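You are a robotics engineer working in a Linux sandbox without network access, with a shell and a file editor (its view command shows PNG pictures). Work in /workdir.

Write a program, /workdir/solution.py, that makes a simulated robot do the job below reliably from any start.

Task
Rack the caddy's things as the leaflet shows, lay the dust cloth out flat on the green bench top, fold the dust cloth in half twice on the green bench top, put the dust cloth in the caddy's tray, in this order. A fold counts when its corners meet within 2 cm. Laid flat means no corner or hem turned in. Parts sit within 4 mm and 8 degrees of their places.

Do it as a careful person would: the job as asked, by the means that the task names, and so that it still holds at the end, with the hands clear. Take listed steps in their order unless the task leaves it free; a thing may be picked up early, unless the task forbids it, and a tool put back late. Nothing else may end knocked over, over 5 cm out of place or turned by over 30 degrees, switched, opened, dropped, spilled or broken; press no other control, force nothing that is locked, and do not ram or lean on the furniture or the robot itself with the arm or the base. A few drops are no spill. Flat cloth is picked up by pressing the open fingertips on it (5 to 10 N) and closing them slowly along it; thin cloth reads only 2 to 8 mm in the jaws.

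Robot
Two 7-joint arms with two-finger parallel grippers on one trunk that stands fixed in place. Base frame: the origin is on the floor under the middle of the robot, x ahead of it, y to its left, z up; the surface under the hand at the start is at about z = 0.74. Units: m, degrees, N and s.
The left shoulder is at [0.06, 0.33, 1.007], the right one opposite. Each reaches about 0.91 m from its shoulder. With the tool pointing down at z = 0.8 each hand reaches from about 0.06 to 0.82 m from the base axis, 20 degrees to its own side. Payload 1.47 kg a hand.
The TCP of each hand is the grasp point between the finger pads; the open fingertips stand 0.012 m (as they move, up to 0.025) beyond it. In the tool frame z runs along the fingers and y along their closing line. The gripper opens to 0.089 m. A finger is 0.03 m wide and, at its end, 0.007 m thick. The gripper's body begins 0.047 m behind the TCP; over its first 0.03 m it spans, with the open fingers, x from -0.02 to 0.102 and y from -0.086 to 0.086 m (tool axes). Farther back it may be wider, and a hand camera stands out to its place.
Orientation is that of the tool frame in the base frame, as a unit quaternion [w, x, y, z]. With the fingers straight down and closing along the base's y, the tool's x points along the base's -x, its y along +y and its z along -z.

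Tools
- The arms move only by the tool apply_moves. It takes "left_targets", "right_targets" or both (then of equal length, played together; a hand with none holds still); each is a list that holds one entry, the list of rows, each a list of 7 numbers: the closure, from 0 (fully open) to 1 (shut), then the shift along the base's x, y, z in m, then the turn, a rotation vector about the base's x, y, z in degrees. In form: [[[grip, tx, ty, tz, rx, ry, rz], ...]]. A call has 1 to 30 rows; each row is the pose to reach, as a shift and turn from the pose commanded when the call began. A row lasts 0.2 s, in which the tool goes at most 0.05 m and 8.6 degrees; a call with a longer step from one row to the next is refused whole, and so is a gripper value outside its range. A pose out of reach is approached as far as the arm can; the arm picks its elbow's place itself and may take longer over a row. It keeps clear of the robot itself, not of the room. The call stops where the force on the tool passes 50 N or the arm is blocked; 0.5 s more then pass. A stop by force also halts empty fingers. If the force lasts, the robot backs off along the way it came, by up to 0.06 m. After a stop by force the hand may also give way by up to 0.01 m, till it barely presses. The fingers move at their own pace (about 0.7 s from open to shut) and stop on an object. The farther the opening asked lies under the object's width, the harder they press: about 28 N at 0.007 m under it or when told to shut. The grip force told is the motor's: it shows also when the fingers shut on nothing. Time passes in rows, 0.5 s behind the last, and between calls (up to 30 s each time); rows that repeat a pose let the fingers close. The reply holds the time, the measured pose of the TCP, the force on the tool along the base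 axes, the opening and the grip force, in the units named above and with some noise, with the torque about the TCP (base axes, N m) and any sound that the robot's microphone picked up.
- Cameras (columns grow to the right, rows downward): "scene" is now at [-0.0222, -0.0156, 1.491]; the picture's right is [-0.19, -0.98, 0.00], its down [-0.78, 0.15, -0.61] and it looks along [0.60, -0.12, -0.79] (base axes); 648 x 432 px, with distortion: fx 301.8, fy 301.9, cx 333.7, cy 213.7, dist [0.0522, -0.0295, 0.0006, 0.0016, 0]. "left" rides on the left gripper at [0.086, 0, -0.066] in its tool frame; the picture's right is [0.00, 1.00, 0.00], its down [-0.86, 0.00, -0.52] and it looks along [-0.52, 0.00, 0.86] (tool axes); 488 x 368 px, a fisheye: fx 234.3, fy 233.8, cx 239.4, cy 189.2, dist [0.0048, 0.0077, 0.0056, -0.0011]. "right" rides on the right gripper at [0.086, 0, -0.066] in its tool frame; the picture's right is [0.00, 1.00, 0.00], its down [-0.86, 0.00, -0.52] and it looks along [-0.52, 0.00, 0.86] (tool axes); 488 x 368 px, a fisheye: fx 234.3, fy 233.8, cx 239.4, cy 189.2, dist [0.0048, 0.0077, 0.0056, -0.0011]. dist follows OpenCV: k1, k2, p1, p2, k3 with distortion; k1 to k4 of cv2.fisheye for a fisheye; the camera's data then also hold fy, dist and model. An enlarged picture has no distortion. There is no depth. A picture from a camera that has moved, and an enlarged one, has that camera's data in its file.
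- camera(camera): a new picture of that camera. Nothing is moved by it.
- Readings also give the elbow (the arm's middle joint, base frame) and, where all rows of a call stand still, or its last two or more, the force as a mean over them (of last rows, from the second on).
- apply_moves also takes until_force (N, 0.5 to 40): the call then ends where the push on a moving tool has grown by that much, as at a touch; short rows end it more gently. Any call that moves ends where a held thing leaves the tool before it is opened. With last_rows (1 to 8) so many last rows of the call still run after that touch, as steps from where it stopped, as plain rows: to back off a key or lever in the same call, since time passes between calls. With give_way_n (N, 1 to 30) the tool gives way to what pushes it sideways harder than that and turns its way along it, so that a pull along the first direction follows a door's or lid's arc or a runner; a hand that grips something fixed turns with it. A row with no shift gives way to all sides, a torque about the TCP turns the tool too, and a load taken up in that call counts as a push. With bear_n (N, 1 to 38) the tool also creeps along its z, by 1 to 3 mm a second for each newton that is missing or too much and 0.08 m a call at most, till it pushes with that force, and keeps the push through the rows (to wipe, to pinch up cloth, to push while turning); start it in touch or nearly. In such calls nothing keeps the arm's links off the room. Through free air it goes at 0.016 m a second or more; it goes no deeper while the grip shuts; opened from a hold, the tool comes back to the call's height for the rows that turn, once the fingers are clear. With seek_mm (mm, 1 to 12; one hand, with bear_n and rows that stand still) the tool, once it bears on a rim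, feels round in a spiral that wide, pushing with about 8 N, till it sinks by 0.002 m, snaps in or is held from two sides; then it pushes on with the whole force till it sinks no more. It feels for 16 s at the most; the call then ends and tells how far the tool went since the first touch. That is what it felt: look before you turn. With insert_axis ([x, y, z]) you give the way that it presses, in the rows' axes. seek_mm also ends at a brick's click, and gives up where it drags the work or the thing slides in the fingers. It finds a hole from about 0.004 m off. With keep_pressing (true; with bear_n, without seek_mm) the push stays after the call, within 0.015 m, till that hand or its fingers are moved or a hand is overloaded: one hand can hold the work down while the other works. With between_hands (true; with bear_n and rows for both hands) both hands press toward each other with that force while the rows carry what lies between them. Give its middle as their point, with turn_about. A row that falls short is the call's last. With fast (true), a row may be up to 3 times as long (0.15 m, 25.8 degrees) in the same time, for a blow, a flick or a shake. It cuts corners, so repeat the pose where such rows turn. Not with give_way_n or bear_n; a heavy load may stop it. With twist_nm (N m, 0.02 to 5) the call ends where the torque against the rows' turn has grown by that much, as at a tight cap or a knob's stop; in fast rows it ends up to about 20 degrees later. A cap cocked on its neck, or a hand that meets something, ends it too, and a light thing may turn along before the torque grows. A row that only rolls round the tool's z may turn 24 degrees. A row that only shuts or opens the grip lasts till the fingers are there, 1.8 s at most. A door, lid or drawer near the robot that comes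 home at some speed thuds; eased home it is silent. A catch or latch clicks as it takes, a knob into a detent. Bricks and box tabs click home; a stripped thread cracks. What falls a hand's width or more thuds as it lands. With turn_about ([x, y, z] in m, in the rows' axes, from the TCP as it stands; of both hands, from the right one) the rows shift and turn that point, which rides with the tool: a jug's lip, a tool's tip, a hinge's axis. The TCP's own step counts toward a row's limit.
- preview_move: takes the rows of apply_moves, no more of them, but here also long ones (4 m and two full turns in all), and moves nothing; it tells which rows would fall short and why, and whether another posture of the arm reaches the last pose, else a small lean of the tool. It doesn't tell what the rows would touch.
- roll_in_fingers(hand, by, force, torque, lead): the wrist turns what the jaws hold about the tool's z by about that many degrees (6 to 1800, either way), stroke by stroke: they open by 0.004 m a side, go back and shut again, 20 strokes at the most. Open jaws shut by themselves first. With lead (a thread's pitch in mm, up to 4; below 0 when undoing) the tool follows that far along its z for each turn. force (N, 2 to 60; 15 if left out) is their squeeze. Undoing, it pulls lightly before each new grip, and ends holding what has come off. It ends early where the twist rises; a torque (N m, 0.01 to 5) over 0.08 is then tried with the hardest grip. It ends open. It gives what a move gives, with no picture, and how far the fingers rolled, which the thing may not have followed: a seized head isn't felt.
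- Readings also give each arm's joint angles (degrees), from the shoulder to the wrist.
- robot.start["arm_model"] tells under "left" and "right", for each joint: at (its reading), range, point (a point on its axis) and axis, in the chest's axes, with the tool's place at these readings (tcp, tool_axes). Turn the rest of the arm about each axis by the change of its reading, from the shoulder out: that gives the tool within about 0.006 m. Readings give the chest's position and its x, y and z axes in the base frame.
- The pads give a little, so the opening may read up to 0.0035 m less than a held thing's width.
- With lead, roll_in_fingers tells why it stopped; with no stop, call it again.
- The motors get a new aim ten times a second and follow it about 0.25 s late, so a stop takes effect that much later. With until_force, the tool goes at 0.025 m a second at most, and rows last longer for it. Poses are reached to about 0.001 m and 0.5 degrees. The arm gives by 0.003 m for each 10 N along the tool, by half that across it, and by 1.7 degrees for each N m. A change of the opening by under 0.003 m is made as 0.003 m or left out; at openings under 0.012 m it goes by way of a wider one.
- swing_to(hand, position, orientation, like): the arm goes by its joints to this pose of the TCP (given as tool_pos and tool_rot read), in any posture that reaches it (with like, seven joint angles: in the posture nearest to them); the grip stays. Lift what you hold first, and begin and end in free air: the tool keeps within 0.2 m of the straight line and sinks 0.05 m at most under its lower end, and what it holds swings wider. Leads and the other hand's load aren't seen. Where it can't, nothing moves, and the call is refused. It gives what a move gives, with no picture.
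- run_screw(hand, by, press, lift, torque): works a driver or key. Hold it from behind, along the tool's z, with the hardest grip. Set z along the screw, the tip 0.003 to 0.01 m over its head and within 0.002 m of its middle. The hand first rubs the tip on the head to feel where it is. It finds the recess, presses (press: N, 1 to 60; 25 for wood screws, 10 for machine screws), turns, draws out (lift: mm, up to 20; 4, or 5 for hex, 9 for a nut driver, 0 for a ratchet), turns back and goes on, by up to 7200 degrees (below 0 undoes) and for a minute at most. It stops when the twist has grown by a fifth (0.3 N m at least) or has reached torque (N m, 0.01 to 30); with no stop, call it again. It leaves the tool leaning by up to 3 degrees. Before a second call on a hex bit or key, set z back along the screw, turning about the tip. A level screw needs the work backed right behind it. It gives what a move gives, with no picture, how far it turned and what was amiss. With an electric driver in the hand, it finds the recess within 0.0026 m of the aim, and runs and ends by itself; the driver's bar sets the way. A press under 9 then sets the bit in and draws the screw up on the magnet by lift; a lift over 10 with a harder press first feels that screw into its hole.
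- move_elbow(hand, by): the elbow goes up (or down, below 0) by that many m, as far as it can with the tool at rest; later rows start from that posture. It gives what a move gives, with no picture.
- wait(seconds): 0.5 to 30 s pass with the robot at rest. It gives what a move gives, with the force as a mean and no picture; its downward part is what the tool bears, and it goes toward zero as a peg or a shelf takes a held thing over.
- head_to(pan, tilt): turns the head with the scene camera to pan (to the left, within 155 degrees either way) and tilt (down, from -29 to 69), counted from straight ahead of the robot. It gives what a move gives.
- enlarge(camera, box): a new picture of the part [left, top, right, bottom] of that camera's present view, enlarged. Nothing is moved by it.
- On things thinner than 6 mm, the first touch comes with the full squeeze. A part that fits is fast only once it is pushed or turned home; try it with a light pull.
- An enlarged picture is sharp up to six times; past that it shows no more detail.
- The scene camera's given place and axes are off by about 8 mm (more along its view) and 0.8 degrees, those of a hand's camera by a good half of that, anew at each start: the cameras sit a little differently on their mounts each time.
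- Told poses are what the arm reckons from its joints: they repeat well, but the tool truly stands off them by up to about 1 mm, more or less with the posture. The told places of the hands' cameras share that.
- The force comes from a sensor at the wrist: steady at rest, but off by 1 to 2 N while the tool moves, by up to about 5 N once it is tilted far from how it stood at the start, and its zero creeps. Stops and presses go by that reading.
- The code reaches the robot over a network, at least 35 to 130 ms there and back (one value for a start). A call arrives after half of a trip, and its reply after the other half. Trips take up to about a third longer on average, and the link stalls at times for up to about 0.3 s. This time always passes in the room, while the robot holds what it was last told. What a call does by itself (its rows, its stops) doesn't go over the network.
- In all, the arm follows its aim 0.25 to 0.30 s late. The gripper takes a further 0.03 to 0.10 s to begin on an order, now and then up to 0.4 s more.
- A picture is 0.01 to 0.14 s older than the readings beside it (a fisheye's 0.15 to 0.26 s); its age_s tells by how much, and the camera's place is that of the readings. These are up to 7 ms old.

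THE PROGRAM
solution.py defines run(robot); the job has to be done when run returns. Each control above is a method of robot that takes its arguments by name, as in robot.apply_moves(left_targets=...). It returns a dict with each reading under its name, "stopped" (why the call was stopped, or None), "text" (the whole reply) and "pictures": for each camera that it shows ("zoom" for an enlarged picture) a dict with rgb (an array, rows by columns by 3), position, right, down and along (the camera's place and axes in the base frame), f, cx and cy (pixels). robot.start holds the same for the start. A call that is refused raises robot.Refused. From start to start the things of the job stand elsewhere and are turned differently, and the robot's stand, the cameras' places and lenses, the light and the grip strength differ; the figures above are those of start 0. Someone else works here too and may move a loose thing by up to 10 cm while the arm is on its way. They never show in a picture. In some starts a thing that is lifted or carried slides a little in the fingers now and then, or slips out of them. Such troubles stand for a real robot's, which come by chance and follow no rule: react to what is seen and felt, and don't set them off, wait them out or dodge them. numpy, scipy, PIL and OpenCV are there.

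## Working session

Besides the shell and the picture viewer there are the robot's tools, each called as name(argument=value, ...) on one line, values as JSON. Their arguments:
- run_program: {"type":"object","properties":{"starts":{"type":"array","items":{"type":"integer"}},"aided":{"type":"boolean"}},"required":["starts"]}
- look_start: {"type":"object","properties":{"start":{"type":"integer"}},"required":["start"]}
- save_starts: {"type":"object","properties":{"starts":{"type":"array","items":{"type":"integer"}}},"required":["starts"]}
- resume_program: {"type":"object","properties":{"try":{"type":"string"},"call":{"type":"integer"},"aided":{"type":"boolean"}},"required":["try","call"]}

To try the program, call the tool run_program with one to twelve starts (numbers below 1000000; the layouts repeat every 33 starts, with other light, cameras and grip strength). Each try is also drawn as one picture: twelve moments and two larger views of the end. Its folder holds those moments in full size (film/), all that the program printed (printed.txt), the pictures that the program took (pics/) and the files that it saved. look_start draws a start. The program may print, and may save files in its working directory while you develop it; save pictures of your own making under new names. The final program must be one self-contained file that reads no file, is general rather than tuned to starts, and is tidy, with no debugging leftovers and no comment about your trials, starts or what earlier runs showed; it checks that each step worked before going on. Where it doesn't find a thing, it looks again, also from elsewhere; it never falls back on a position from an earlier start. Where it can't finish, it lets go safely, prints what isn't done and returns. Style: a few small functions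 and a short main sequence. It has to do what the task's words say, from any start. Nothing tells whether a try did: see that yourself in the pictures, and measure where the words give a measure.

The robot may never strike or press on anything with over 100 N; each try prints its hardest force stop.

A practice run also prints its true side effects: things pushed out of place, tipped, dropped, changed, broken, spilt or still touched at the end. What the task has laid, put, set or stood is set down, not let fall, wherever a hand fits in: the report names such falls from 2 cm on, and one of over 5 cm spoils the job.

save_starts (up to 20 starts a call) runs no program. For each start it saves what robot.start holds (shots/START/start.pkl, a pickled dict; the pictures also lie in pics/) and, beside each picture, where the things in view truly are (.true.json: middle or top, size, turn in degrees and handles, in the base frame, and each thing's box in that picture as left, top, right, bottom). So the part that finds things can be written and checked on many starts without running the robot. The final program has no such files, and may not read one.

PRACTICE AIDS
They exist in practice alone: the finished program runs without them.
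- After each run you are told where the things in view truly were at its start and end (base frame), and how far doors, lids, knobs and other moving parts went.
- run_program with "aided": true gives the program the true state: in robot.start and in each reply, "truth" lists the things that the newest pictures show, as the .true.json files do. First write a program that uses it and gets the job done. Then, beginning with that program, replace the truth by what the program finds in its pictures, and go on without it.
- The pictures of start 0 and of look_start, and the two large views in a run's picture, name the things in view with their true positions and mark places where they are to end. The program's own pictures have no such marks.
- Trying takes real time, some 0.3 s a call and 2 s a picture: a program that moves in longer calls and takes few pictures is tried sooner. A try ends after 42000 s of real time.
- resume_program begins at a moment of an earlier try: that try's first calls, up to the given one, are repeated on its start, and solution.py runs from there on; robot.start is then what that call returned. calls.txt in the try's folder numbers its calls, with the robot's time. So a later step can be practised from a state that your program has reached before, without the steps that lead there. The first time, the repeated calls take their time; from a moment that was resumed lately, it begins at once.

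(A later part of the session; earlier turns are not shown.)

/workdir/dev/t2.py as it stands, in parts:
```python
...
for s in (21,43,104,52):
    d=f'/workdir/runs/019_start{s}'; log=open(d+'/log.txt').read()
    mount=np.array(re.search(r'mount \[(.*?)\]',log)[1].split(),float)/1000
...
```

```bash
cd /workdir; cat > dev/brief.py <<'E'
"""brief.py RUN [starts]: compact cloth log"""
import sys,glob,re,numpy as np
run=sys.argv[1]; sel=sys.argv[2].split(',') if len(sys.argv)>2 and sys.argv[2] else None; skip=sys.argv[3] if len(sys.argv)>3 else ''
for d in sorted(glob.glob(f'/workdir/runs/{run}_start*'),key=lambda d:(open(d+'/log.txt').readline(),d)):
    s=d.split('start')[1]
    if sel and s not in sel: continue
    L=open(d+'/log.txt').read().split('\n'); print('=====',s,L[0][:30]); out=''
    for l in L[1:]:
        if re.match(r'(survey|  cerr|pinched|joints|mount|caddy|heap|  heap|SHORT .* pinch|drawn|arch|wall|slid|crease|hem|  truth'+('|'+skip if skip else '')+')',l) or not l: continue
        l=re.sub(r' [lr]:\[.*','',l); l=re.sub(r'\s+',' ',l).replace(', ',',').replace('[ ','[').replace('. ',' ').replace('.]',']'); l=re.sub(r'(?<!\d)0\.(\d)',r'.\1',l)
        l=re.sub(r'seen t (\S+) c \S+ \S+ size',r'seen',l).replace(' true ',' ').replace('],[','|').replace('[[','').replace(']]','').replace('spread','spr'); l=re.sub(r',[0-4](?=\||\s)','',l) if '|' in l and 'top' in l else l
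        out+=(' ' if l.startswith(' ') and not re.match(r' (peek|hem)',l) or len(l)<16 else '\n')+l.strip()[:200]
    print(out.strip())
E
dev/py brief.py 020
```

```text
===== 21 VARIANT 0 INSET 0.05
zone .45 -.05 .451
taut .143 t=61.5
seen [256 330] yaw -.2 area .734 dent 84 257,121|-15,103,-73|-18,-223,-70|258,-220 top .746 open .83 spr 440
seen [334 331] yaw .0 area .963 dent 14 345,121|4,108|7,-227|348,-217 top .746 open 1.0 spr 485 FLAT
seen [158 339] yaw -7.2 area .463 dent 182 17,140|8,131|-32,-202,-8|-29,-195,-9 top .758 open .53 spr 345
FOLD1 -.008,-.207|.023,.136|.127,-.232|.17,.109
SHORT left grip_hem [.446 -.18 .742 90 50 0 0 ] .005 1 [39.3,47.7,32.7,101.6,-97.1,62.9,-138.2]
hem 17,140|8,131|-30,-200,30|-23,-193,23 top .77 open .53 spr 343
SHORT right fold_again [.569 -.059 .86 -5.514 0 0 0 ] .006 0 [29.5,24.9,-1.5,98.6,.9,56.8,33.0]
peek 20,139|10,131|2,-33,157|6,-34,148 top .897 open .29 spr 174
peek 19,139|9,129|9,128,44|15,127,37 top .784 open .24 spr 15
seen [175 154] yaw -1.7 area .232 dent 186 20,139|9,129|-18,130,-2|-10,132 top .768 open .27 spr 39 FOLD2
seen [169 154] yaw -4.1 area .224 dent 186 8,138|-3,128|-29,130,-6|-22,132 top .768 open .27 spr 38 PUSHED
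SHORT right grip_hem [.446 .08 .742 90 50 0 0 ] .006 1 [11.6,46.8,53.7,122.8,-111.8,71.6,47.2]
hem 5,139|-4,129|-31,130,13|-24,137,12 top .767 open .27 spr 37
SHORT right lift_packet [.568 .082 .947 89.461 20 .262 0 ] .007 1 [-5.2,46.1,72.1,86.7,-62.8,73.3,-15.6]
peek 6,132,17|89,119,196|92,128,223|100,136,220 top .966 open .13 spr 94
peek 170,0|96,-31|87,34,31|89,40,25 top .804 open .23 spr 90
seen [161 165] yaw 14.0 area .221 dent 179 170,0|99,-33|74,29|80,36 top .798 open .25 spr 100 CARRIED
===== 6 VARIANT 0 INSET 0.05
zone .352 -.05 .351
taut .140 t=63.1
seen [257 330] yaw -.2 area .739 dent 83 260,109|-14,98,-70|-22,-226,-71|257,-232 top .748 open .83 spr 438
seen [334 331] yaw .7 area .965 dent 12 348,121|6,108|12,-226|352,-217 top .746 open 1.0 spr 483 FLAT
seen [163 336] yaw -7.0 area .475 dent 177 16,142|13,133|-29,-198,-2|-27,-196,-9 top .758 open .52 spr 343
FOLD1 -.022,-.197|.018,.141|.132,-.229|.173,.111
STOPPED stopped (left hand): the arm was blocked (arm near the other arm); the commanded pose is now the measured one
SHORT left grip_hem [.382 -.17 .725 90 50 0 .085] .121 7 [135.4,46.3,-68.4,123.7,-13.9,26.3,175.4]
SHORT left grip_hem [.384 -.17 .767 90 50 0 .085] .084 7 [134.6,46.8,-69.0,123.2,-12.2,25.8,172.9]
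SHORT left grip_hem [.348 -.17 .742 90 50 0 0 ] .081 4 [131.0,50.7,-65.3,121.7,-9.7,22.6,175.8]
hem 16,142|13,133|-29,-198,-2|-27,-196,-9 top .758 open .52 spr 343
SHORT left fold_again [.389 -.033 .86 171.38 42.985 -3.981 0 ] .129 87 [131.0,51.1,-65.2,121.7,-9.3,22.4,176.2]
SHORT right fold_again [.474 -.056 .86 -6.809 0 0 0 ] .181 86 [17.2,11.8,1.7,140.1,-.8,28.3,-59.1]
peek 19,134|14,123|-29,-210,-5|-31,-198,-16 top .763 open .49 spr 347
SHORT left fold_again [.406 .087 .756 256.502 36.95 -8.87 0 ] .25 174 [131.0,51.1,-65.2,121.7,-9.3,22.4,176.2]
SHORT right fold_again [.491 .086 .756 -96.809 0 0 0 ] .264 161 [20.7,12.8,.5,138.4,-.6,28.8,-41.9]
peek 20,138|15,126|-20,-208|-28,-197,-7 top .765 open .48 spr 348
FAILED the cloth is not in the fingers fail t=168.6
===== 104 VARIANT 0 INSET 0.08
zone .349 -.0457 .351
taut .141 t=62.2
seen [255 330] yaw .0 area .731 dent 85 257,117|-13,107,-73|-16,-221,-71|255,-223 top .746 open .82 spr 434
seen [334 332] yaw .0 area .966 dent 12 346,126|3,115|9,-220|348,-213 top .745 open 1.0 spr 483 FLAT
seen [163 337] yaw -7.9 area .474 dent 177 12,148|10,139|-31,-194,-7|-32,-190,-9 top .758 open .52 spr 345
FOLD1 -.02,-.198|.016,.145|.125,-.227|.173,.112
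STOPPED stopped (left hand): the arm was blocked; the commanded pose is now the measured one
SHORT left grip_hem [.379 -.171 .725 90 50 0 .085] .117 7 [133.5,46.5,-66.3,120.8,-14.1,27.2,175.2]
SHORT left grip_hem [.381 -.171 .767 90 50 0 .085] .077 7 [132.8,47.3,-66.8,120.6,-12.3,26.5,173.1]
SHORT left grip_hem [.345 -.171 .742 90 50 0 0 ] .083 5 [131.0,50.4,-64.9,120.1,-10.8,24.2,175.6]
hem 12,148|10,139|-31,-194,-7|-32,-190,-9 top .758 open .52 spr 345
SHORT left fold_again [.383 -.03 .86 171.511 43.243 -3.556 0 ] .138 88 [131.1,50.4,-64.9,120.1,-10.7,24.2,175.6]
SHORT right fold_again [.469 -.054 .86 -5.915 0 0 0 ] .182 85 [19.2,10.8,.2,141.5,-.1,28.0,-59.9]
peek 17,143|13,133|-30,-202,-19|-32,-191,-25 top .761 open .49 spr 348
SHORT left fold_again [.4 .102 .756 258.017 37.172 -7.89 0 ] .274 177 [131.1,50.4,-64.9,120.1,-10.7,24.2,175.6]
SHORT right fold_again [.491 .088 .756 -95.915 0 0 0 ] .265 160 [22.5,12.0,-.6,139.6,.3,28.4,-42.9]
peek 17,144|13,133|-23,-196,-16|-27,-187,-22 top .767 open .47 spr 342
FAILED the cloth is not in the fingers fail t=167.3
===== 112 VARIANT 0 INSET 0.08
zone .502 -.05 .501
taut .141 t=80.5
seen [255 329] yaw .4 area .721 dent 85 262,103|-13,102,-69|-21,-222,-84|245,-237 top .748 open .81 spr 431
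seen [334 332] yaw .4 area .966 dent 14 350,119|8,109|11,-229|352,-217 top .747 open 1.0 spr 486 FLAT
seen [161 339] yaw -6.3 area .475 dent 179 17,141|8,132|-31,-204,-6|-30,-195,-8 top .758 open .53 spr 348
FOLD1 -.021,-.2|.017,.138|.13,-.231|.168,.11
SHORT left grip_hem [.498 -.173 .742 90 50 0 0 ] .005 1 [36.1,49.6,30.6,97.3,-98.6,58.6,-142.2]
hem 17,141|8,132|-25,-202,29|-22,-194,24 top .769 open .52 spr 346
SHORT right fold_again [.619 -.057 .86 -6.647 0 0 0 ] .007 1 [26.3,33.5,-.3,84.9,.9,61.7,31.8]
peek 29,137|20,129|17,-31,163|17,-33,156 top .903 open .28 spr 170
peek 25,135|16,126|22,135,41|25,133,38 top .784 open .25 spr 13
SHORT right free_crease [.635 .085 .758 -96.895 -.591 -.37 .024] .004 1 [41.5,66.3,-13.8,45.5,12.8,69.8,128.2]
seen [174 162] yaw -8.6 area .237 dent 178 21,136|13,127|4,145|12,141 top .779 open .27 spr 20 FOLD2
seen [167 163] yaw -11.8 area .231 dent 177 0,145|-10,136|-15,160|-11,151 top .778 open .27 spr 25 PUSHED
SHORT right grip_hem [.498 .077 .742 90 50 0 0 ] .007 1 [16.7,42.7,41.8,116.9,-110.0,60.2,44.6]
hem -2,143|-11,134|-13,163|-11,152,9 top .778 open .27 spr 29
SHORT right lift_packet [.622 .078 .948 89.821 20 .172 0 ] .008 1 [3.8,45.8,58.2,75.0,-55.7,70.7,-25.3]
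peek 95,137,194|99,130,204|83,151,204|111,150,212 top .975 open .11 spr 28
peek 98,15,5|97,9,13|99,41,16|105,30,24 top .786 open .24 spr 32
seen [175 166] yaw -10.5 area .246 dent 174 97,16|95,12|94,41|95,29 top .777 open .27 spr 29 CARRIED
===== 127 VARIANT 0 INSET 0.08
zone .404 -.0432 .401
taut .143 t=65.9
seen [263 331] yaw .6 area .755 dent 77 266,121|-13,112,-67|-15,-215,-65|262,-220 top .745 open .84 spr 438
SHORT left withdraw [.726 .125 .87 -90.488 10.146 -.124 0 ] .005 0 [7.1,42.3,16.2,73.0,-16.8,57.2,-63.9]
seen [306 331] yaw .4 area .894 dent 34 346,121|9,115|14,-220|349,-189 top .771 open .94 spr 476
SHORT left withdraw [.727 .124 .87 -90.163 10.549 -.664 0 ] .005 0 [6.2,42.1,17.4,73.8,-17.4,56.4,-63.3]
seen [309 334] yaw -.2 area .903 dent 32 349,128|10,117|18,-216|350,-181 top .771 open .96 spr 477
taut .149 t=152.5
seen [261 333] yaw .8 area .756 dent 79 264,125|-13,114,-68|-18,-215,-67|264,-213 top .746 open .84 spr 442
seen [316 335] yaw -.7 area .929 dent 27 352,125|10,115|13,-219|351,-193 top .759 open .98 spr 483
SHORT left withdraw [.728 .124 .87 -89.837 10.308 .096 0 ] .006 0 [6.7,42.6,16.9,72.9,-17.7,57.2,-62.8]
SHORT right withdraw [.727 -.21 .87 90.326 10.145 .435 0 ] .006 0 [-.1,37.4,14.3,81.1,-13.0,53.1,-72.5]
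seen [318 333] yaw .0 area .927 dent 26 354,123|14,115|13,-219|351,-199 top .757 open .98 spr 483
FAILED the cloth would not lie flat fail t=235.7
===== 43 VARIANT 1 INSET 0.05
zone .398 -.05 .401
taut .144 t=63.6
seen [250 331] yaw .0 area .717 dent 90 255,113|-12,102,-77|-14,-223,-82|250,-228 top .745 open .8 spr 430
seen [333 332] yaw .0 area .964 dent 11 347,121|4,110|7,-223|348,-217 top .745 open 1.0 spr 484 FLAT
seen [161 335] yaw -7.4 area .465 dent 179 11,139|5,131|-32,-200,-7|-27,-199,-9 top .758 open .52 spr 342
FOLD1 -.016,-.202|.014,.134|.123,-.232|.167,.109
SHORT left grip_hem [.394 -.175 .742 90 50 0 0 ] .005 1 [38.5,47.3,39.4,106.8,-97.5,69.6,-134.2]
hem 11,139|5,131|-29,-199,27|-24,-197,21 top .767 open .52 spr 340
peek 17,145|11,138|3,-36,154|9,-37,150 top .894 open .3 spr 182
SHORT left fold_again [.43 .106 .756 259.796 37.399 -6.732 0 ] .005 1 [-6.6,10.6,38.1,147.7,-126.9,22.4,51.4]
SHORT right fold_again [.53 .075 .756 -5.044 0 0 0 ] .007 1 [35.0,41.9,7.9,88.8,-6.0,49.6,49.7]
peek 17,145|11,138|19,127,39|23,127,36 top .782 open .25 spr 19
SHORT right grip [.526 .081 .757 -4.929 -.314 .702 .03 ] .009 1 [35.3,41.9,8.2,88.6,-5.6,49.6,50.0]
SHORT right fold_again [.525 .128 .819 -4.929 -.523 1.17 .03 ] .015 1 [37.9,42.7,7.8,77.3,-5.9,60.2,51.6]
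seen [166 163] yaw -14.3 area .236 dent 177 14,147|8,139|29,153|31,146,6 top .775 open .27 spr 25 FOLD2
seen [102 160] yaw -5.7 area .148 dent 238 -7,138,-47|-19,132,-47|-31,148,-20|-34,141,-15 top .778 open .23 spr 27 PUSHED
hem -10,141,-42|-20,133,-41|-19,136,-21|-42,131,19 top .778 open .22 spr 34
peek 79,144|75,146|86,139,188|97,130,237 top .977 open .15 spr 27
peek 224,35|291,-38|84,37,5|88,30,47 top .822 open .21 spr 220
seen [166 136] yaw -.5 area .192 dent 204 224,36|291,-38|92,39|67,30,8 top .819 open .23 spr 234 CARRIED
===== 52 VARIANT 1 INSET 0.05
zone .454 -.05 .451
taut .145 t=70.3
seen [262 331] yaw .2 area .755 dent 78 266,118|-12,106,-67|-15,-219,-65|263,-223 top .746 open .84 spr 439
seen [334 334] yaw 1.6 area .962 dent 13 332,124|4,110|12,-224|352,-215 top .751 open 1.0 spr 476
SHORT right withdraw [.777 -.218 .87 90.163 10.147 .096 0 ] .004 0 [.7,49.7,15.4,60.3,-15.1,61.9,-74.3]
seen [329 334] yaw .0 area .943 dent 16 334,119|24,120|16,-214|354,-214 top .754 open .99 spr 470 FLAT
seen [162 334] yaw -7.2 area .477 dent 178 15,139|13,132,5|-27,-198,-1|-29,-197,-6 top .757 open .52 spr 340
FOLD1 -.019,-.199|.016,.137|.135,-.231|.177,.107
SHORT left grip_hem [.45 -.172 .742 90 50 0 0 ] .006 1 [37.9,47.1,32.8,103.0,-98.1,62.3,-137.8]
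hem 15,139|13,131,5|-17,-198,26|-17,-196,24 top .766 open .52 spr 339
SHORT right fold_again [.573 -.058 .86 -5.959 0 0 0 ] .004 0 [23.4,26.0,5.6,96.8,-2.8,57.6,35.6]
peek 20,142|18,135,6|19,-32,157|21,-34,158 top .898 open .29 spr 176
peek 21,143,5|19,136,6|29,131,39|30,135,39 top .779 open .25 spr 14
SHORT right fold_again [.591 .12 .816 -5.616 -.441 .366 .03 ] .005 1 [37.0,55.7,5.8,54.1,-5.0,70.6,48.1]
seen [166 167] yaw -14.7 area .243 dent 174 18,144|16,136|33,151|35,150,7 top .765 open .28 spr 24 FOLD2
seen [162 168] yaw -19.8 area .233 dent 178 -7,162|-10,155|10,168|9,165,5 top .771 open .27 spr 24 PUSHED
SHORT right grip_hem [.45 .113 .742 90 50 0 0 ] .008 1 [16.3,50.2,52.5,116.0,-110.7,72.8,44.2]
hem -6,160|-4,153,15|12,170|10,166,11 top .771 open .27 spr 23
SHORT right lift_packet [.575 .114 .948 89.91 20 .211 0 ] .005 1 [3.2,50.4,70.0,77.2,-65.2,77.5,-16.6]
peek 114,160,207|118,152,214|117,168,197|127,165,201 top .971 open .11 spr 16
SHORT right lay_packet [.565 -.015 .752 90 26 0 0 ] .004 0 [-17.8,50.9,61.0,113.2,-91.0,50.7,4.6]
peek 109,33,16|111,24,27|113,41,8|118,38,18 top .79 open .19 spr 17
seen [167 120] yaw -7.1 area .173 dent 220 70,19|70,15,6|86,38|87,35,7 top .791 open .2 spr 28 CARRIED
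===== 138 VARIANT 1 INSET 0.08
zone .349 -.05 .351
taut .142 t=61.8
seen [251 330] yaw .0 area .719 dent 89 255,114|-15,102,-76|-16,-221,-83|250,-226 top .746 open .8 spr 431
seen [334 331] yaw .2 area .963 dent 13 345,122|3,108|6,-226|348,-216 top .745 open 1.0 spr 486 FLAT
seen [164 341] yaw -6.6 area .482 dent 176 9,143|7,122|-19,-213|-31,-196,-3 top .756 open .53 spr 357
FOLD1 -.016,-.213|.011,.139|.127,-.228|.172,.106
FAILED swing_to was refused: it found no way there; nothing moved fail t=143.0
===== 68 VARIANT 2 INSET 0.05
zone .4 -.204 .401
taut .138 t=86.1
seen [252 329] yaw .2 area .718 dent 88 258,-52|-13,-58,-72|-18,-383,-83|249,-393 top .746 open .8 spr 431
seen [334 332] yaw .4 area .966 dent 12 347,-34|5,-44|9,-382|350,-371 top .747 open 1.0 spr 485 FLAT
peek 12,-12|10,-21|-31,-356,-7|-30,-351,-11 top .768 open .51 spr 347
FOLD1 -.032,-.354|.011,-.016|.131,-.374|.175,-.037
SHORT left grip_hem [.396 -.326 .742 90 50 0 0 ] .005 0 [65.5,65.8,19.6,62.3,-79.0,66.3,-153.5]
hem 12,-12|10,-21|-28,-354,29|-27,-349,26 top .769 open .51 spr 344
SHORT left fold_again [.419 -.189 .86 172.648 43.591 -4.898 0 ] .005 1 [49.1,26.0,18.5,108.9,-73.6,46.3,-68.4]
peek 11,-17|9,-26|15,-185,157|15,-186,152 top .897 open .29 spr 169
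peek 11,-17|9,-26|22,-24,41|24,-26,39 top .781 open .26 spr 16
seen [167 167] yaw -3.4 area .24 dent 173 6,-17|4,-27|3,-13|6,-18,5 top .764 open .27 spr 14 FOLD2
seen [164 165] yaw .0 area .238 dent 176 -24,-25,-7|-25,-35,-6|-28,-21,-4|-27,-26 top .762 open .27 spr 14 PUSHED
hem -28,-28,7|-27,-36,18|-29,-21,20|-27,-27,24 top .765 open .27 spr 15
SHORT right lift_packet [.517 -.077 .946 89.641 20 .176 0 ] .005 1 [-46.0,59.6,105.0,119.0,-74.9,82.5,-12.2]
peek 104,-27,219|104,-36,227|112,-22,233|116,-29,233 top .974 open .1 spr 16
peek 79,-128,20|91,-129,34|102,-114,45|106,-120,46 top .786 open .23 spr 28
seen [165 155] yaw -1.5 area .221 dent 185 61,-123|64,-127|66,-110|68,-115,6 top .767 open .25 spr 17 CARRIED
===== 81 VARIANT 2 INSET 0.05
zone .452 -.136 .451
taut .140 t=66.8
seen [258 330] yaw .0 area .739 dent 82 259,28|-14,11,-71|-18,-311,-67|257,-312 top .746 open .82 spr 438
seen [335 332] yaw .0 area .966 dent 13 350,34|7,22|12,-311|350,-303 top .746 open 1.0 spr 483 FLAT
peek 15,57|10,45|-30,-286,-6|-28,-282,-11 top .768 open .51 spr 346
FOLD1 -.031,-.284|.013,.051|.133,-.305|.176,.03
SHORT left grip_hem [.448 -.257 .742 90 50 0 0 ] .005 1 [51.2,56.7,25.8,81.9,-89.9,62.7,-146.5]
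hem 15,56|9,45|-27,-285,29|-24,-280,24 top .769 open .51 spr 344
SHORT left fold_again [.472 -.12 .86 172.627 43.805 -4.953 0 ] .005 1 [27.9,22.2,30.2,116.9,-82.9,41.4,-68.2]
SHORT right fold_again [.589 -.135 .86 -6 0 0 0 ] .005 1 [24.7,22.3,-4.8,102.0,1.9,56.2,25.0]
peek 16,55|10,43|17,-118,159|20,-119,154 top .899 open .29 spr 174
peek 15,53|10,41|25,44,44|30,45,40 top .784 open .26 spr 20
SHORT right free_crease [.608 .008 .759 -96.162 -.359 -.63 .024] .006 1 [44.0,47.8,-16.6,79.2,14.7,56.0,119.9]
SHORT right free_crease [.635 .012 .82 -95.838 -.757 -.529 .024] .011 1 [40.6,49.4,-17.4,66.6,13.8,66.3,119.9]
seen [169 166] yaw -3.1 area .245 dent 174 10,52|6,40|1,56|11,51,5 top .767 open .28 spr 17 FOLD2
seen [166 165] yaw -5.6 area .244 dent 175 -12,57|-18,45|-21,61|-12,57,5 top .767 open .28 spr 16 PUSHED
SHORT right grip_hem [.448 .01 .742 90 50 0 0 ] .005 1 [.3,40.1,56.1,134.7,-115.7,67.8,50.4]
hem -15,54,6|-14,44,16|-21,62,16|-13,56,18 top .767 open .27 spr 19
SHORT right lift_packet [.571 .01 .947 89.82 20 -.331 0 ] .006 1 [-20.6,38.9,75.7,99.1,-57.8,66.6,-19.7]
peek 110,54,210|110,43,218|105,62,220|114,56,217 top .971 open .11 spr 20
peek 101,-56,19|104,-66,30|101,-47,34|107,-53,30 top .784 open .21 spr 19
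SHORT right lay_packet [.551 -.1 .749 90.083 26.56 .101 .03 ] .004 1 [-30.9,43.0,59.8,125.7,-94.3,41.1,5.5]
seen [168 138] yaw .0 area .201 dent 202 87,-60|85,-71|82,-51|88,-57,5 top .775 open .24 spr 20 CARRIED
===== 172 VARIANT 2 INSET 0.08
zone .349 -.018 .351
taut .140 t=61.8
seen [252 331] yaw .0 area .723 dent 88 256,139|-13,132,-75|-20,-195,-82|251,-201 top .746 open .81 spr 433
seen [335 331] yaw .0 area .966 dent 14 346,152|4,143|7,-195|349,-183 top .748 open 1.0 spr 485 FLAT
peek 13,176|10,167|-32,-169,-7|-31,-163,-11 top .768 open .51 spr 348
FOLD1 -.033,-.166|.011,.172|.13,-.188|.175,.15
SHORT left grip_hem [.345 -.139 .742 90 50 0 0 ] .006 1 [38.5,41.5,41.6,117.5,-95.5,70.8,-127.5]
hem 12,176|10,167|-29,-168,28|-28,-161,26 top .768 open .51 spr 346
SHORT right fold_again [.487 -.017 .86 -5.676 0 0 0 ] .008 1 [30.6,16.6,6.5,110.2,-1.6,54.5,43.5]
peek 11,173|9,164|14,2,159|13,1,154 top .899 open .29 spr 172
peek 11,173|9,164|25,165,40|26,163,40 top .78 open .26 spr 18
SHORT right free_crease [.536 .128 .819 -95.268 -.622 -1.188 .024] .008 1 [49.3,46.6,-8.9,69.9,6.1,64.7,136.6]
seen [167 164] yaw -3.4 area .239 dent 176 5,174|3,164|3,172|8,172,9 top .765 open .26 spr 10 FOLD2
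seen [163 165] yaw -3.7 area .235 dent 177 -27,172,-9|-30,163,-7|-29,175,-7|-28,173 top .764 open .26 spr 12 PUSHED
SHORT right grip_hem [.345 .089 .742 90 50 0 0 ] .006 1 [17.8,48.2,60.6,128.4,-105.5,82.5,53.7]
hem -31,170,5|-33,160,9|-32,180|-32,174,13 top .774 open .26 spr 20
SHORT right lift_packet [.468 .09 .947 90 20 -.084 0 ] .007 1 [-12.9,45.9,86.7,102.1,-66.1,77.7,-2.6]
peek 61,142,204|72,137,214|63,155,209|80,164,219 top .979 open .1 spr 29
peek 77,64,16|80,56,24|85,80,19|85,72,26 top .79 open .25 spr 25
seen [165 172] yaw -6.3 area .247 dent 175 73,67|73,61|81,82|77,74,7 top .764 open .28 spr 22 CARRIED
===== 185 VARIANT 2 INSET 0.08
zone .348 -.05 .351
taut .142 t=70.1
seen [250 330] yaw .4 area .718 dent 90 253,113|-10,97,-80|-19,-228,-78|253,-227 top .745 open .81 spr 436
seen [334 331] yaw .0 area .965 dent 12 347,119|4,109|4,-225|346,-220 top .746 open 1.0 spr 486 FLAT
peek 11,141|8,131|-33,-200,-9|-27,-199,-8 top .767 open .5 spr 344
FOLD1 -.032,-.2|.009,.136|.132,-.22|.173,.116
SHORT left grip_hem [.344 -.173 .742 90 50 0 0 ] .005 1 [43.9,44.2,38.2,110.9,-93.8,70.6,-129.9]
hem 11,141|8,131|-32,-198,30|-25,-196,22 top .77 open .5 spr 342
SHORT left fold_again [.366 -.035 .86 172.966 43.897 -4.86 0 ] .005 1 [15.8,-1.6,44.4,143.3,-79.0,33.8,-59.2]
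SHORT right fold_again [.484 -.049 .86 -6.077 0 0 0 ] .008 2 [31.1,12.9,3.0,115.3,-.5,53.1,39.7]
peek 9,135|7,125|11,-31,160|19,-33,153 top .9 open .29 spr 168
SHORT left fold_again [.386 .103 .756 256.022 36.875 -9.179 0 ] .004 1 [6.3,4.1,30.4,153.9,-133.1,20.7,61.3]
SHORT right fold_again [.501 .092 .756 -96.077 0 0 0 ] .004 1 [51.5,41.1,-9.7,89.9,7.2,50.6,136.1]
peek 14,136|11,126|17,121,41|24,127,37 top .781 open .25 spr 15
SHORT right free_crease [.532 .093 .818 -96.409 -.558 -1.268 .024] .007 1 [49.3,40.6,-10.7,80.2,6.7,60.6,134.7]
seen [173 154] yaw -1.8 area .238 dent 186 9,137|7,127|-14,116,5|-6,122,7 top .769 open .27 spr 31 FOLD2
seen [172 154] yaw 1.9 area .234 dent 186 -15,131|-17,120|-39,110|-31,116,6 top .767 open .27 spr 32 PUSHED
SHORT right grip_hem [.344 .039 .742 90 50 0 0 ] .006 1 [37.8,25.6,33.7,137.0,-96.7,59.2,61.0]
hem -14,131|-16,120|-38,110,5|-30,117,10 top .773 open .27 spr 32
SHORT right lift_packet [.467 .041 .947 89.821 20 .088 0 ] .006 1 [15.6,6.0,33.0,115.4,-23.2,48.8,-28.2]
peek 55,67,177|66,75,185|38,56,157|59,95,202 top .967 open .1 spr 44
peek 93,39|93,32,8|107,39|92,50,29 top .777 open .25 spr 19
seen [165 170] yaw -5.6 area .237 dent 175 93,40|93,34|107,39|93,55,14 top .774 open .27 spr 21 CARRIED
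```

```bash
cd /workdir; ls; ls dev dev/src; wc -l dev/src/*; cat dev/src/a_base.py
```

```text
dev
pics
runs
shots
solution.py
start0
dev:
brief.py
build.sh
bundle.py
cam.py
cl0.py
cl1.py
cl2.py
cl3.py
cl4.py
debug.py
f_cloth_019.py
fake.py
kcheck.py
kin.py
lib0.py
load.py
logs.sh
m_cloth.py
m_rack.py
maps.py
multi.py
plans.py
py
rl.py
sheet.py
show.py
src
t1.py
t2.py
t3.py
x.sh

dev/src:
a_base.py
b_vision.py
c_caddy.py
d_rack.py
e_sight.py
f_cloth.py
  208 dev/src/a_base.py
  138 dev/src/b_vision.py
  163 dev/src/c_caddy.py
  175 dev/src/d_rack.py
   50 dev/src/e_sight.py
  285 dev/src/f_cloth.py
 1019 total
"""Racks the paint caddy's things, then spreads, folds and stows the dust cloth.

Lengths are in metres and angles in degrees, in the base frame unless said otherwise.
"""
import re
from dataclasses import dataclass
from typing import NamedTuple

import cv2
import numpy as np
from scipy.ndimage import map_coordinates
from scipy.spatial.transform import Rotation

BENCH_Z = 0.74
OPEN = 0.089
TIP = 0.0245  # from the TCP to the ends of the shut fingers
CAMERA_OFFSET = 0.086  # from the fingers to the hand's camera
SIDE = {"left": 1, "right": -1}
SHOULDER = {"left": np.array([0.06, 0.33, 1.007]), "right": np.array([0.06, -0.33, 1.007])}


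class Failed(Exception):
    """A step did not work."""


# ------------------------------------------------------------------ geometry

def unit(angle):
    return np.array([np.cos(np.radians(angle)), np.sin(np.radians(angle))])


def heading(vector):
    return np.degrees(np.arctan2(vector[1], vector[0]))


def wrap(angle, about=0.0, period=360.0):
    return (angle - about + period / 2) % period - period / 2 + about


def distance(a, b):
    return np.linalg.norm(np.subtract(a, b), axis=-1)


def turned(points, angle):
    return np.asarray(points) @ np.array([unit(angle), unit(angle + 90)])


def placed(points, frame):
    """Points given in a frame (x, y, yaw), in the base frame."""
    return turned(points, frame[2]) + frame[:2]


class Pose(NamedTuple):
    """A hand: its fingertips, the side its camera is on, the way its fingers lean, its opening."""
    x: float
    y: float
    z: float
    yaw: float
    lean_x: float = 0.0
    lean_y: float = 0.0
    width: float = OPEN

    @property
    def xy(self):
        return np.array(self[:2])

    @property
    def rotation(self):
        lean = Rotation.from_rotvec([self.lean_y, -self.lean_x, 0], degrees=True)
        return lean * Rotation.from_euler("xz", [180, self.yaw], degrees=True)

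    @property
    def tcp(self):
        return self[:3] - self.rotation.apply([0, 0, TIP])

    def but(self, **changes):
        return self._replace(**changes)

    def moved(self, xy=(0, 0), up=0.0):
        return self.but(x=self.x + xy[0], y=self.y + xy[1], z=self.z + up)

    def leaning(self, lean):
        return self.but(lean_x=self.lean_x + lean[0], lean_y=self.lean_y + lean[1])


def bearing(hand, xy):
    return heading(xy - SHOULDER[hand][:2])


def reaches(hand, pose):
    """Whether the arm can stretch or fold to this pose without winding up its wrist."""
    axis = pose.rotation.apply([0, 0, 1])
    wrist = pose.tcp - 0.247 * axis - SHOULDER[hand]
    stretch = np.hypot(wrist @ axis, np.linalg.norm(np.cross(wrist, axis)) - 0.076)
    return 0.18 < stretch < 0.635 and abs(wrap(pose.yaw - bearing(hand, pose.xy))) < 168


def in_reach(hand, pose, way=None, headroom=0.0):
    """The pose, leaning outward or inward (or along way) no more than reaching it takes."""
    way = unit(bearing(hand, pose.xy)) if way is None else way
    leans = (pose.leaning(angle * way) for angle in sorted(range(-30, 60, 2), key=abs))
    return next((p for p in leans if reaches(hand, p.moved(up=headroom))), pose.leaning(45 * way))


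# -------------------------------------------------------------------- robot

class Rig:
    """The robot, moved by absolute poses, with what is known about its cameras."""

    def __init__(self, robot):
        self.robot = robot
        self.readings = dict(robot.start)
        self.widths = dict.fromkeys(SIDE, OPEN)
        self.mounts = {camera: np.zeros(6) for camera in ("scene", *SIDE)}
        self.gains = {}

    def call(self, tool, **arguments):
        try:
            reply = getattr(self.robot, tool)(**arguments)
        except self.robot.Refused as refusal:
            raise Failed(f"{tool} was refused: {refusal}") from None
        self.readings.update(reply)
        return reply

    def pose(self, hand):
        rotation = Rotation.from_quat(np.roll(self.readings[hand + "_tool_rot"], -1))
        fingers = rotation.apply([0, 0, 1])
        tip = self.readings[hand + "_tool_pos"] + TIP * fingers
        lean = unit(heading(fingers)) * np.degrees(np.arctan2(np.hypot(*fingers[:2]), -fingers[2]))
        upright = Rotation.from_rotvec([-lean[1], lean[0], 0], degrees=True) * rotation
        yaw = wrap(heading(upright.apply([1, 0, 0])), bearing(hand, tip[:2]))
        return Pose(*tip, yaw, *lean, self.widths[hand])

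    def gap(self, hand):
        return self.readings[hand + "_gripper_width"]

    def holds(self, hand, width):
        """Whether the jaws press on something about this wide."""
        return self.readings[hand + "_grip_force"] > 1.5 and -0.009 < self.gap(hand) - width < 0.003

    def push(self, hand):
        return self.readings[hand + "_contact_force"][2]

    def move(self, paths, step=0.044, turn=8.0, rest=0, roll=False, resumes=12, **options):
        """Leads each hand through its pose or list of poses. Tells whether until_force ended it.

        A hand never turns its camera toward its own shoulder, unless roll asks for the shortest turns.
        """
        keys = np.stack([np.vstack([self.pose(hand), path]) for hand, path in paths.items()], axis=1)
        for k, hand in enumerate(paths):
            yaws = [wrap(key[3], bearing(hand, key[:2])) for key in keys[:, k]]
            keys[:, k, 3] = np.unwrap(yaws, period=360) if roll else yaws
        rows = []
        for a, b in zip(keys, keys[1:]):
            count = max(1, distance(a[:, :3], b[:, :3]).max() / step, distance(a[:, 3:6], b[:, 3:6]).max() / turn)
            rows += list(np.linspace(a, b, int(np.ceil(count)) + 1)[1:])
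        rows += [keys[-1]] * rest
        origin = keys[0]
        while rows:
            count = next((n for n, row in enumerate(rows) if n == 30 or abs(row - origin)[:, 3].max() > 160), len(rows))
            stop = self._play(list(paths), origin, rows[:count], options) or ""
            if "left the tool" in stop and resumes:  # callers check their grip once the move is over
                left = np.array(rows[int(re.search(r"row (\d+)", stop)[1]) - 1:])
                return self.move(dict(zip(paths, left.swapaxes(0, 1))), step, turn, 0, roll, resumes - 1, **options)
            if "as much as was asked" in stop:
                return True
            if stop:
                raise Failed(stop)
            origin, rows = rows[count - 1], rows[count:]
        return False

    def _play(self, hands, origin, rows, options):
        targets = {}
        for k, hand in enumerate(hands):
            start, poses = Pose(*origin[k]), [Pose(*row[k]) for row in rows]
            targets[hand + "_targets"] = [np.array([
                [np.clip(1 - p.width / OPEN, 0, 1), *(p.tcp - start.tcp),
                 *(p.rotation * start.rotation.inv()).as_rotvec(degrees=True)] for p in poses]).tolist()]
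            self.widths[hand] = poses[-1].width
        return self.call("apply_moves", **targets, **options)["stopped"]

    def grip(self, hand, width):
        self.move({hand: self.pose(hand).but(width=width)})

    def let_go(self, hand, width, height):
        self.grip(hand, width)
        pose = self.pose(hand)
        self.move({hand: [pose.moved(up=0.03), in_reach(hand, pose.but(z=max(height, pose.z + 0.04)))]})

    def swing(self, hand, pose, like=None):
        way = bearing(hand, pose.xy)
        like = like or [-SIDE[hand] * way, 10, 0, 100, 0, 70, SIDE[hand] * wrap(pose.yaw - way)]
        self.call("swing_to", hand=hand, position=pose.tcp.tolist(), like=[float(a) for a in like],
                  orientation=np.roll(pose.rotation.as_quat(), 1).tolist())

    def park(self, hand):
        self.swing(hand, Pose(0.22, 0.68 * SIDE[hand], 1.06, 65 * SIDE[hand]))

    def view(self, camera, box=None):
        if box is None:
            picture = self.call("camera", camera=camera)["pictures"][camera]
        else:
            picture = self.call("enlarge", camera=camera, box=box)["pictures"]["zoom"]
        view = View(picture, self.mounts[camera])
        if camera not in self.gains:
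            self.gains[camera] = BENCH_COLOUR / bench_colour(view)
        view.rgb *= self.gains[camera]
        return view
```

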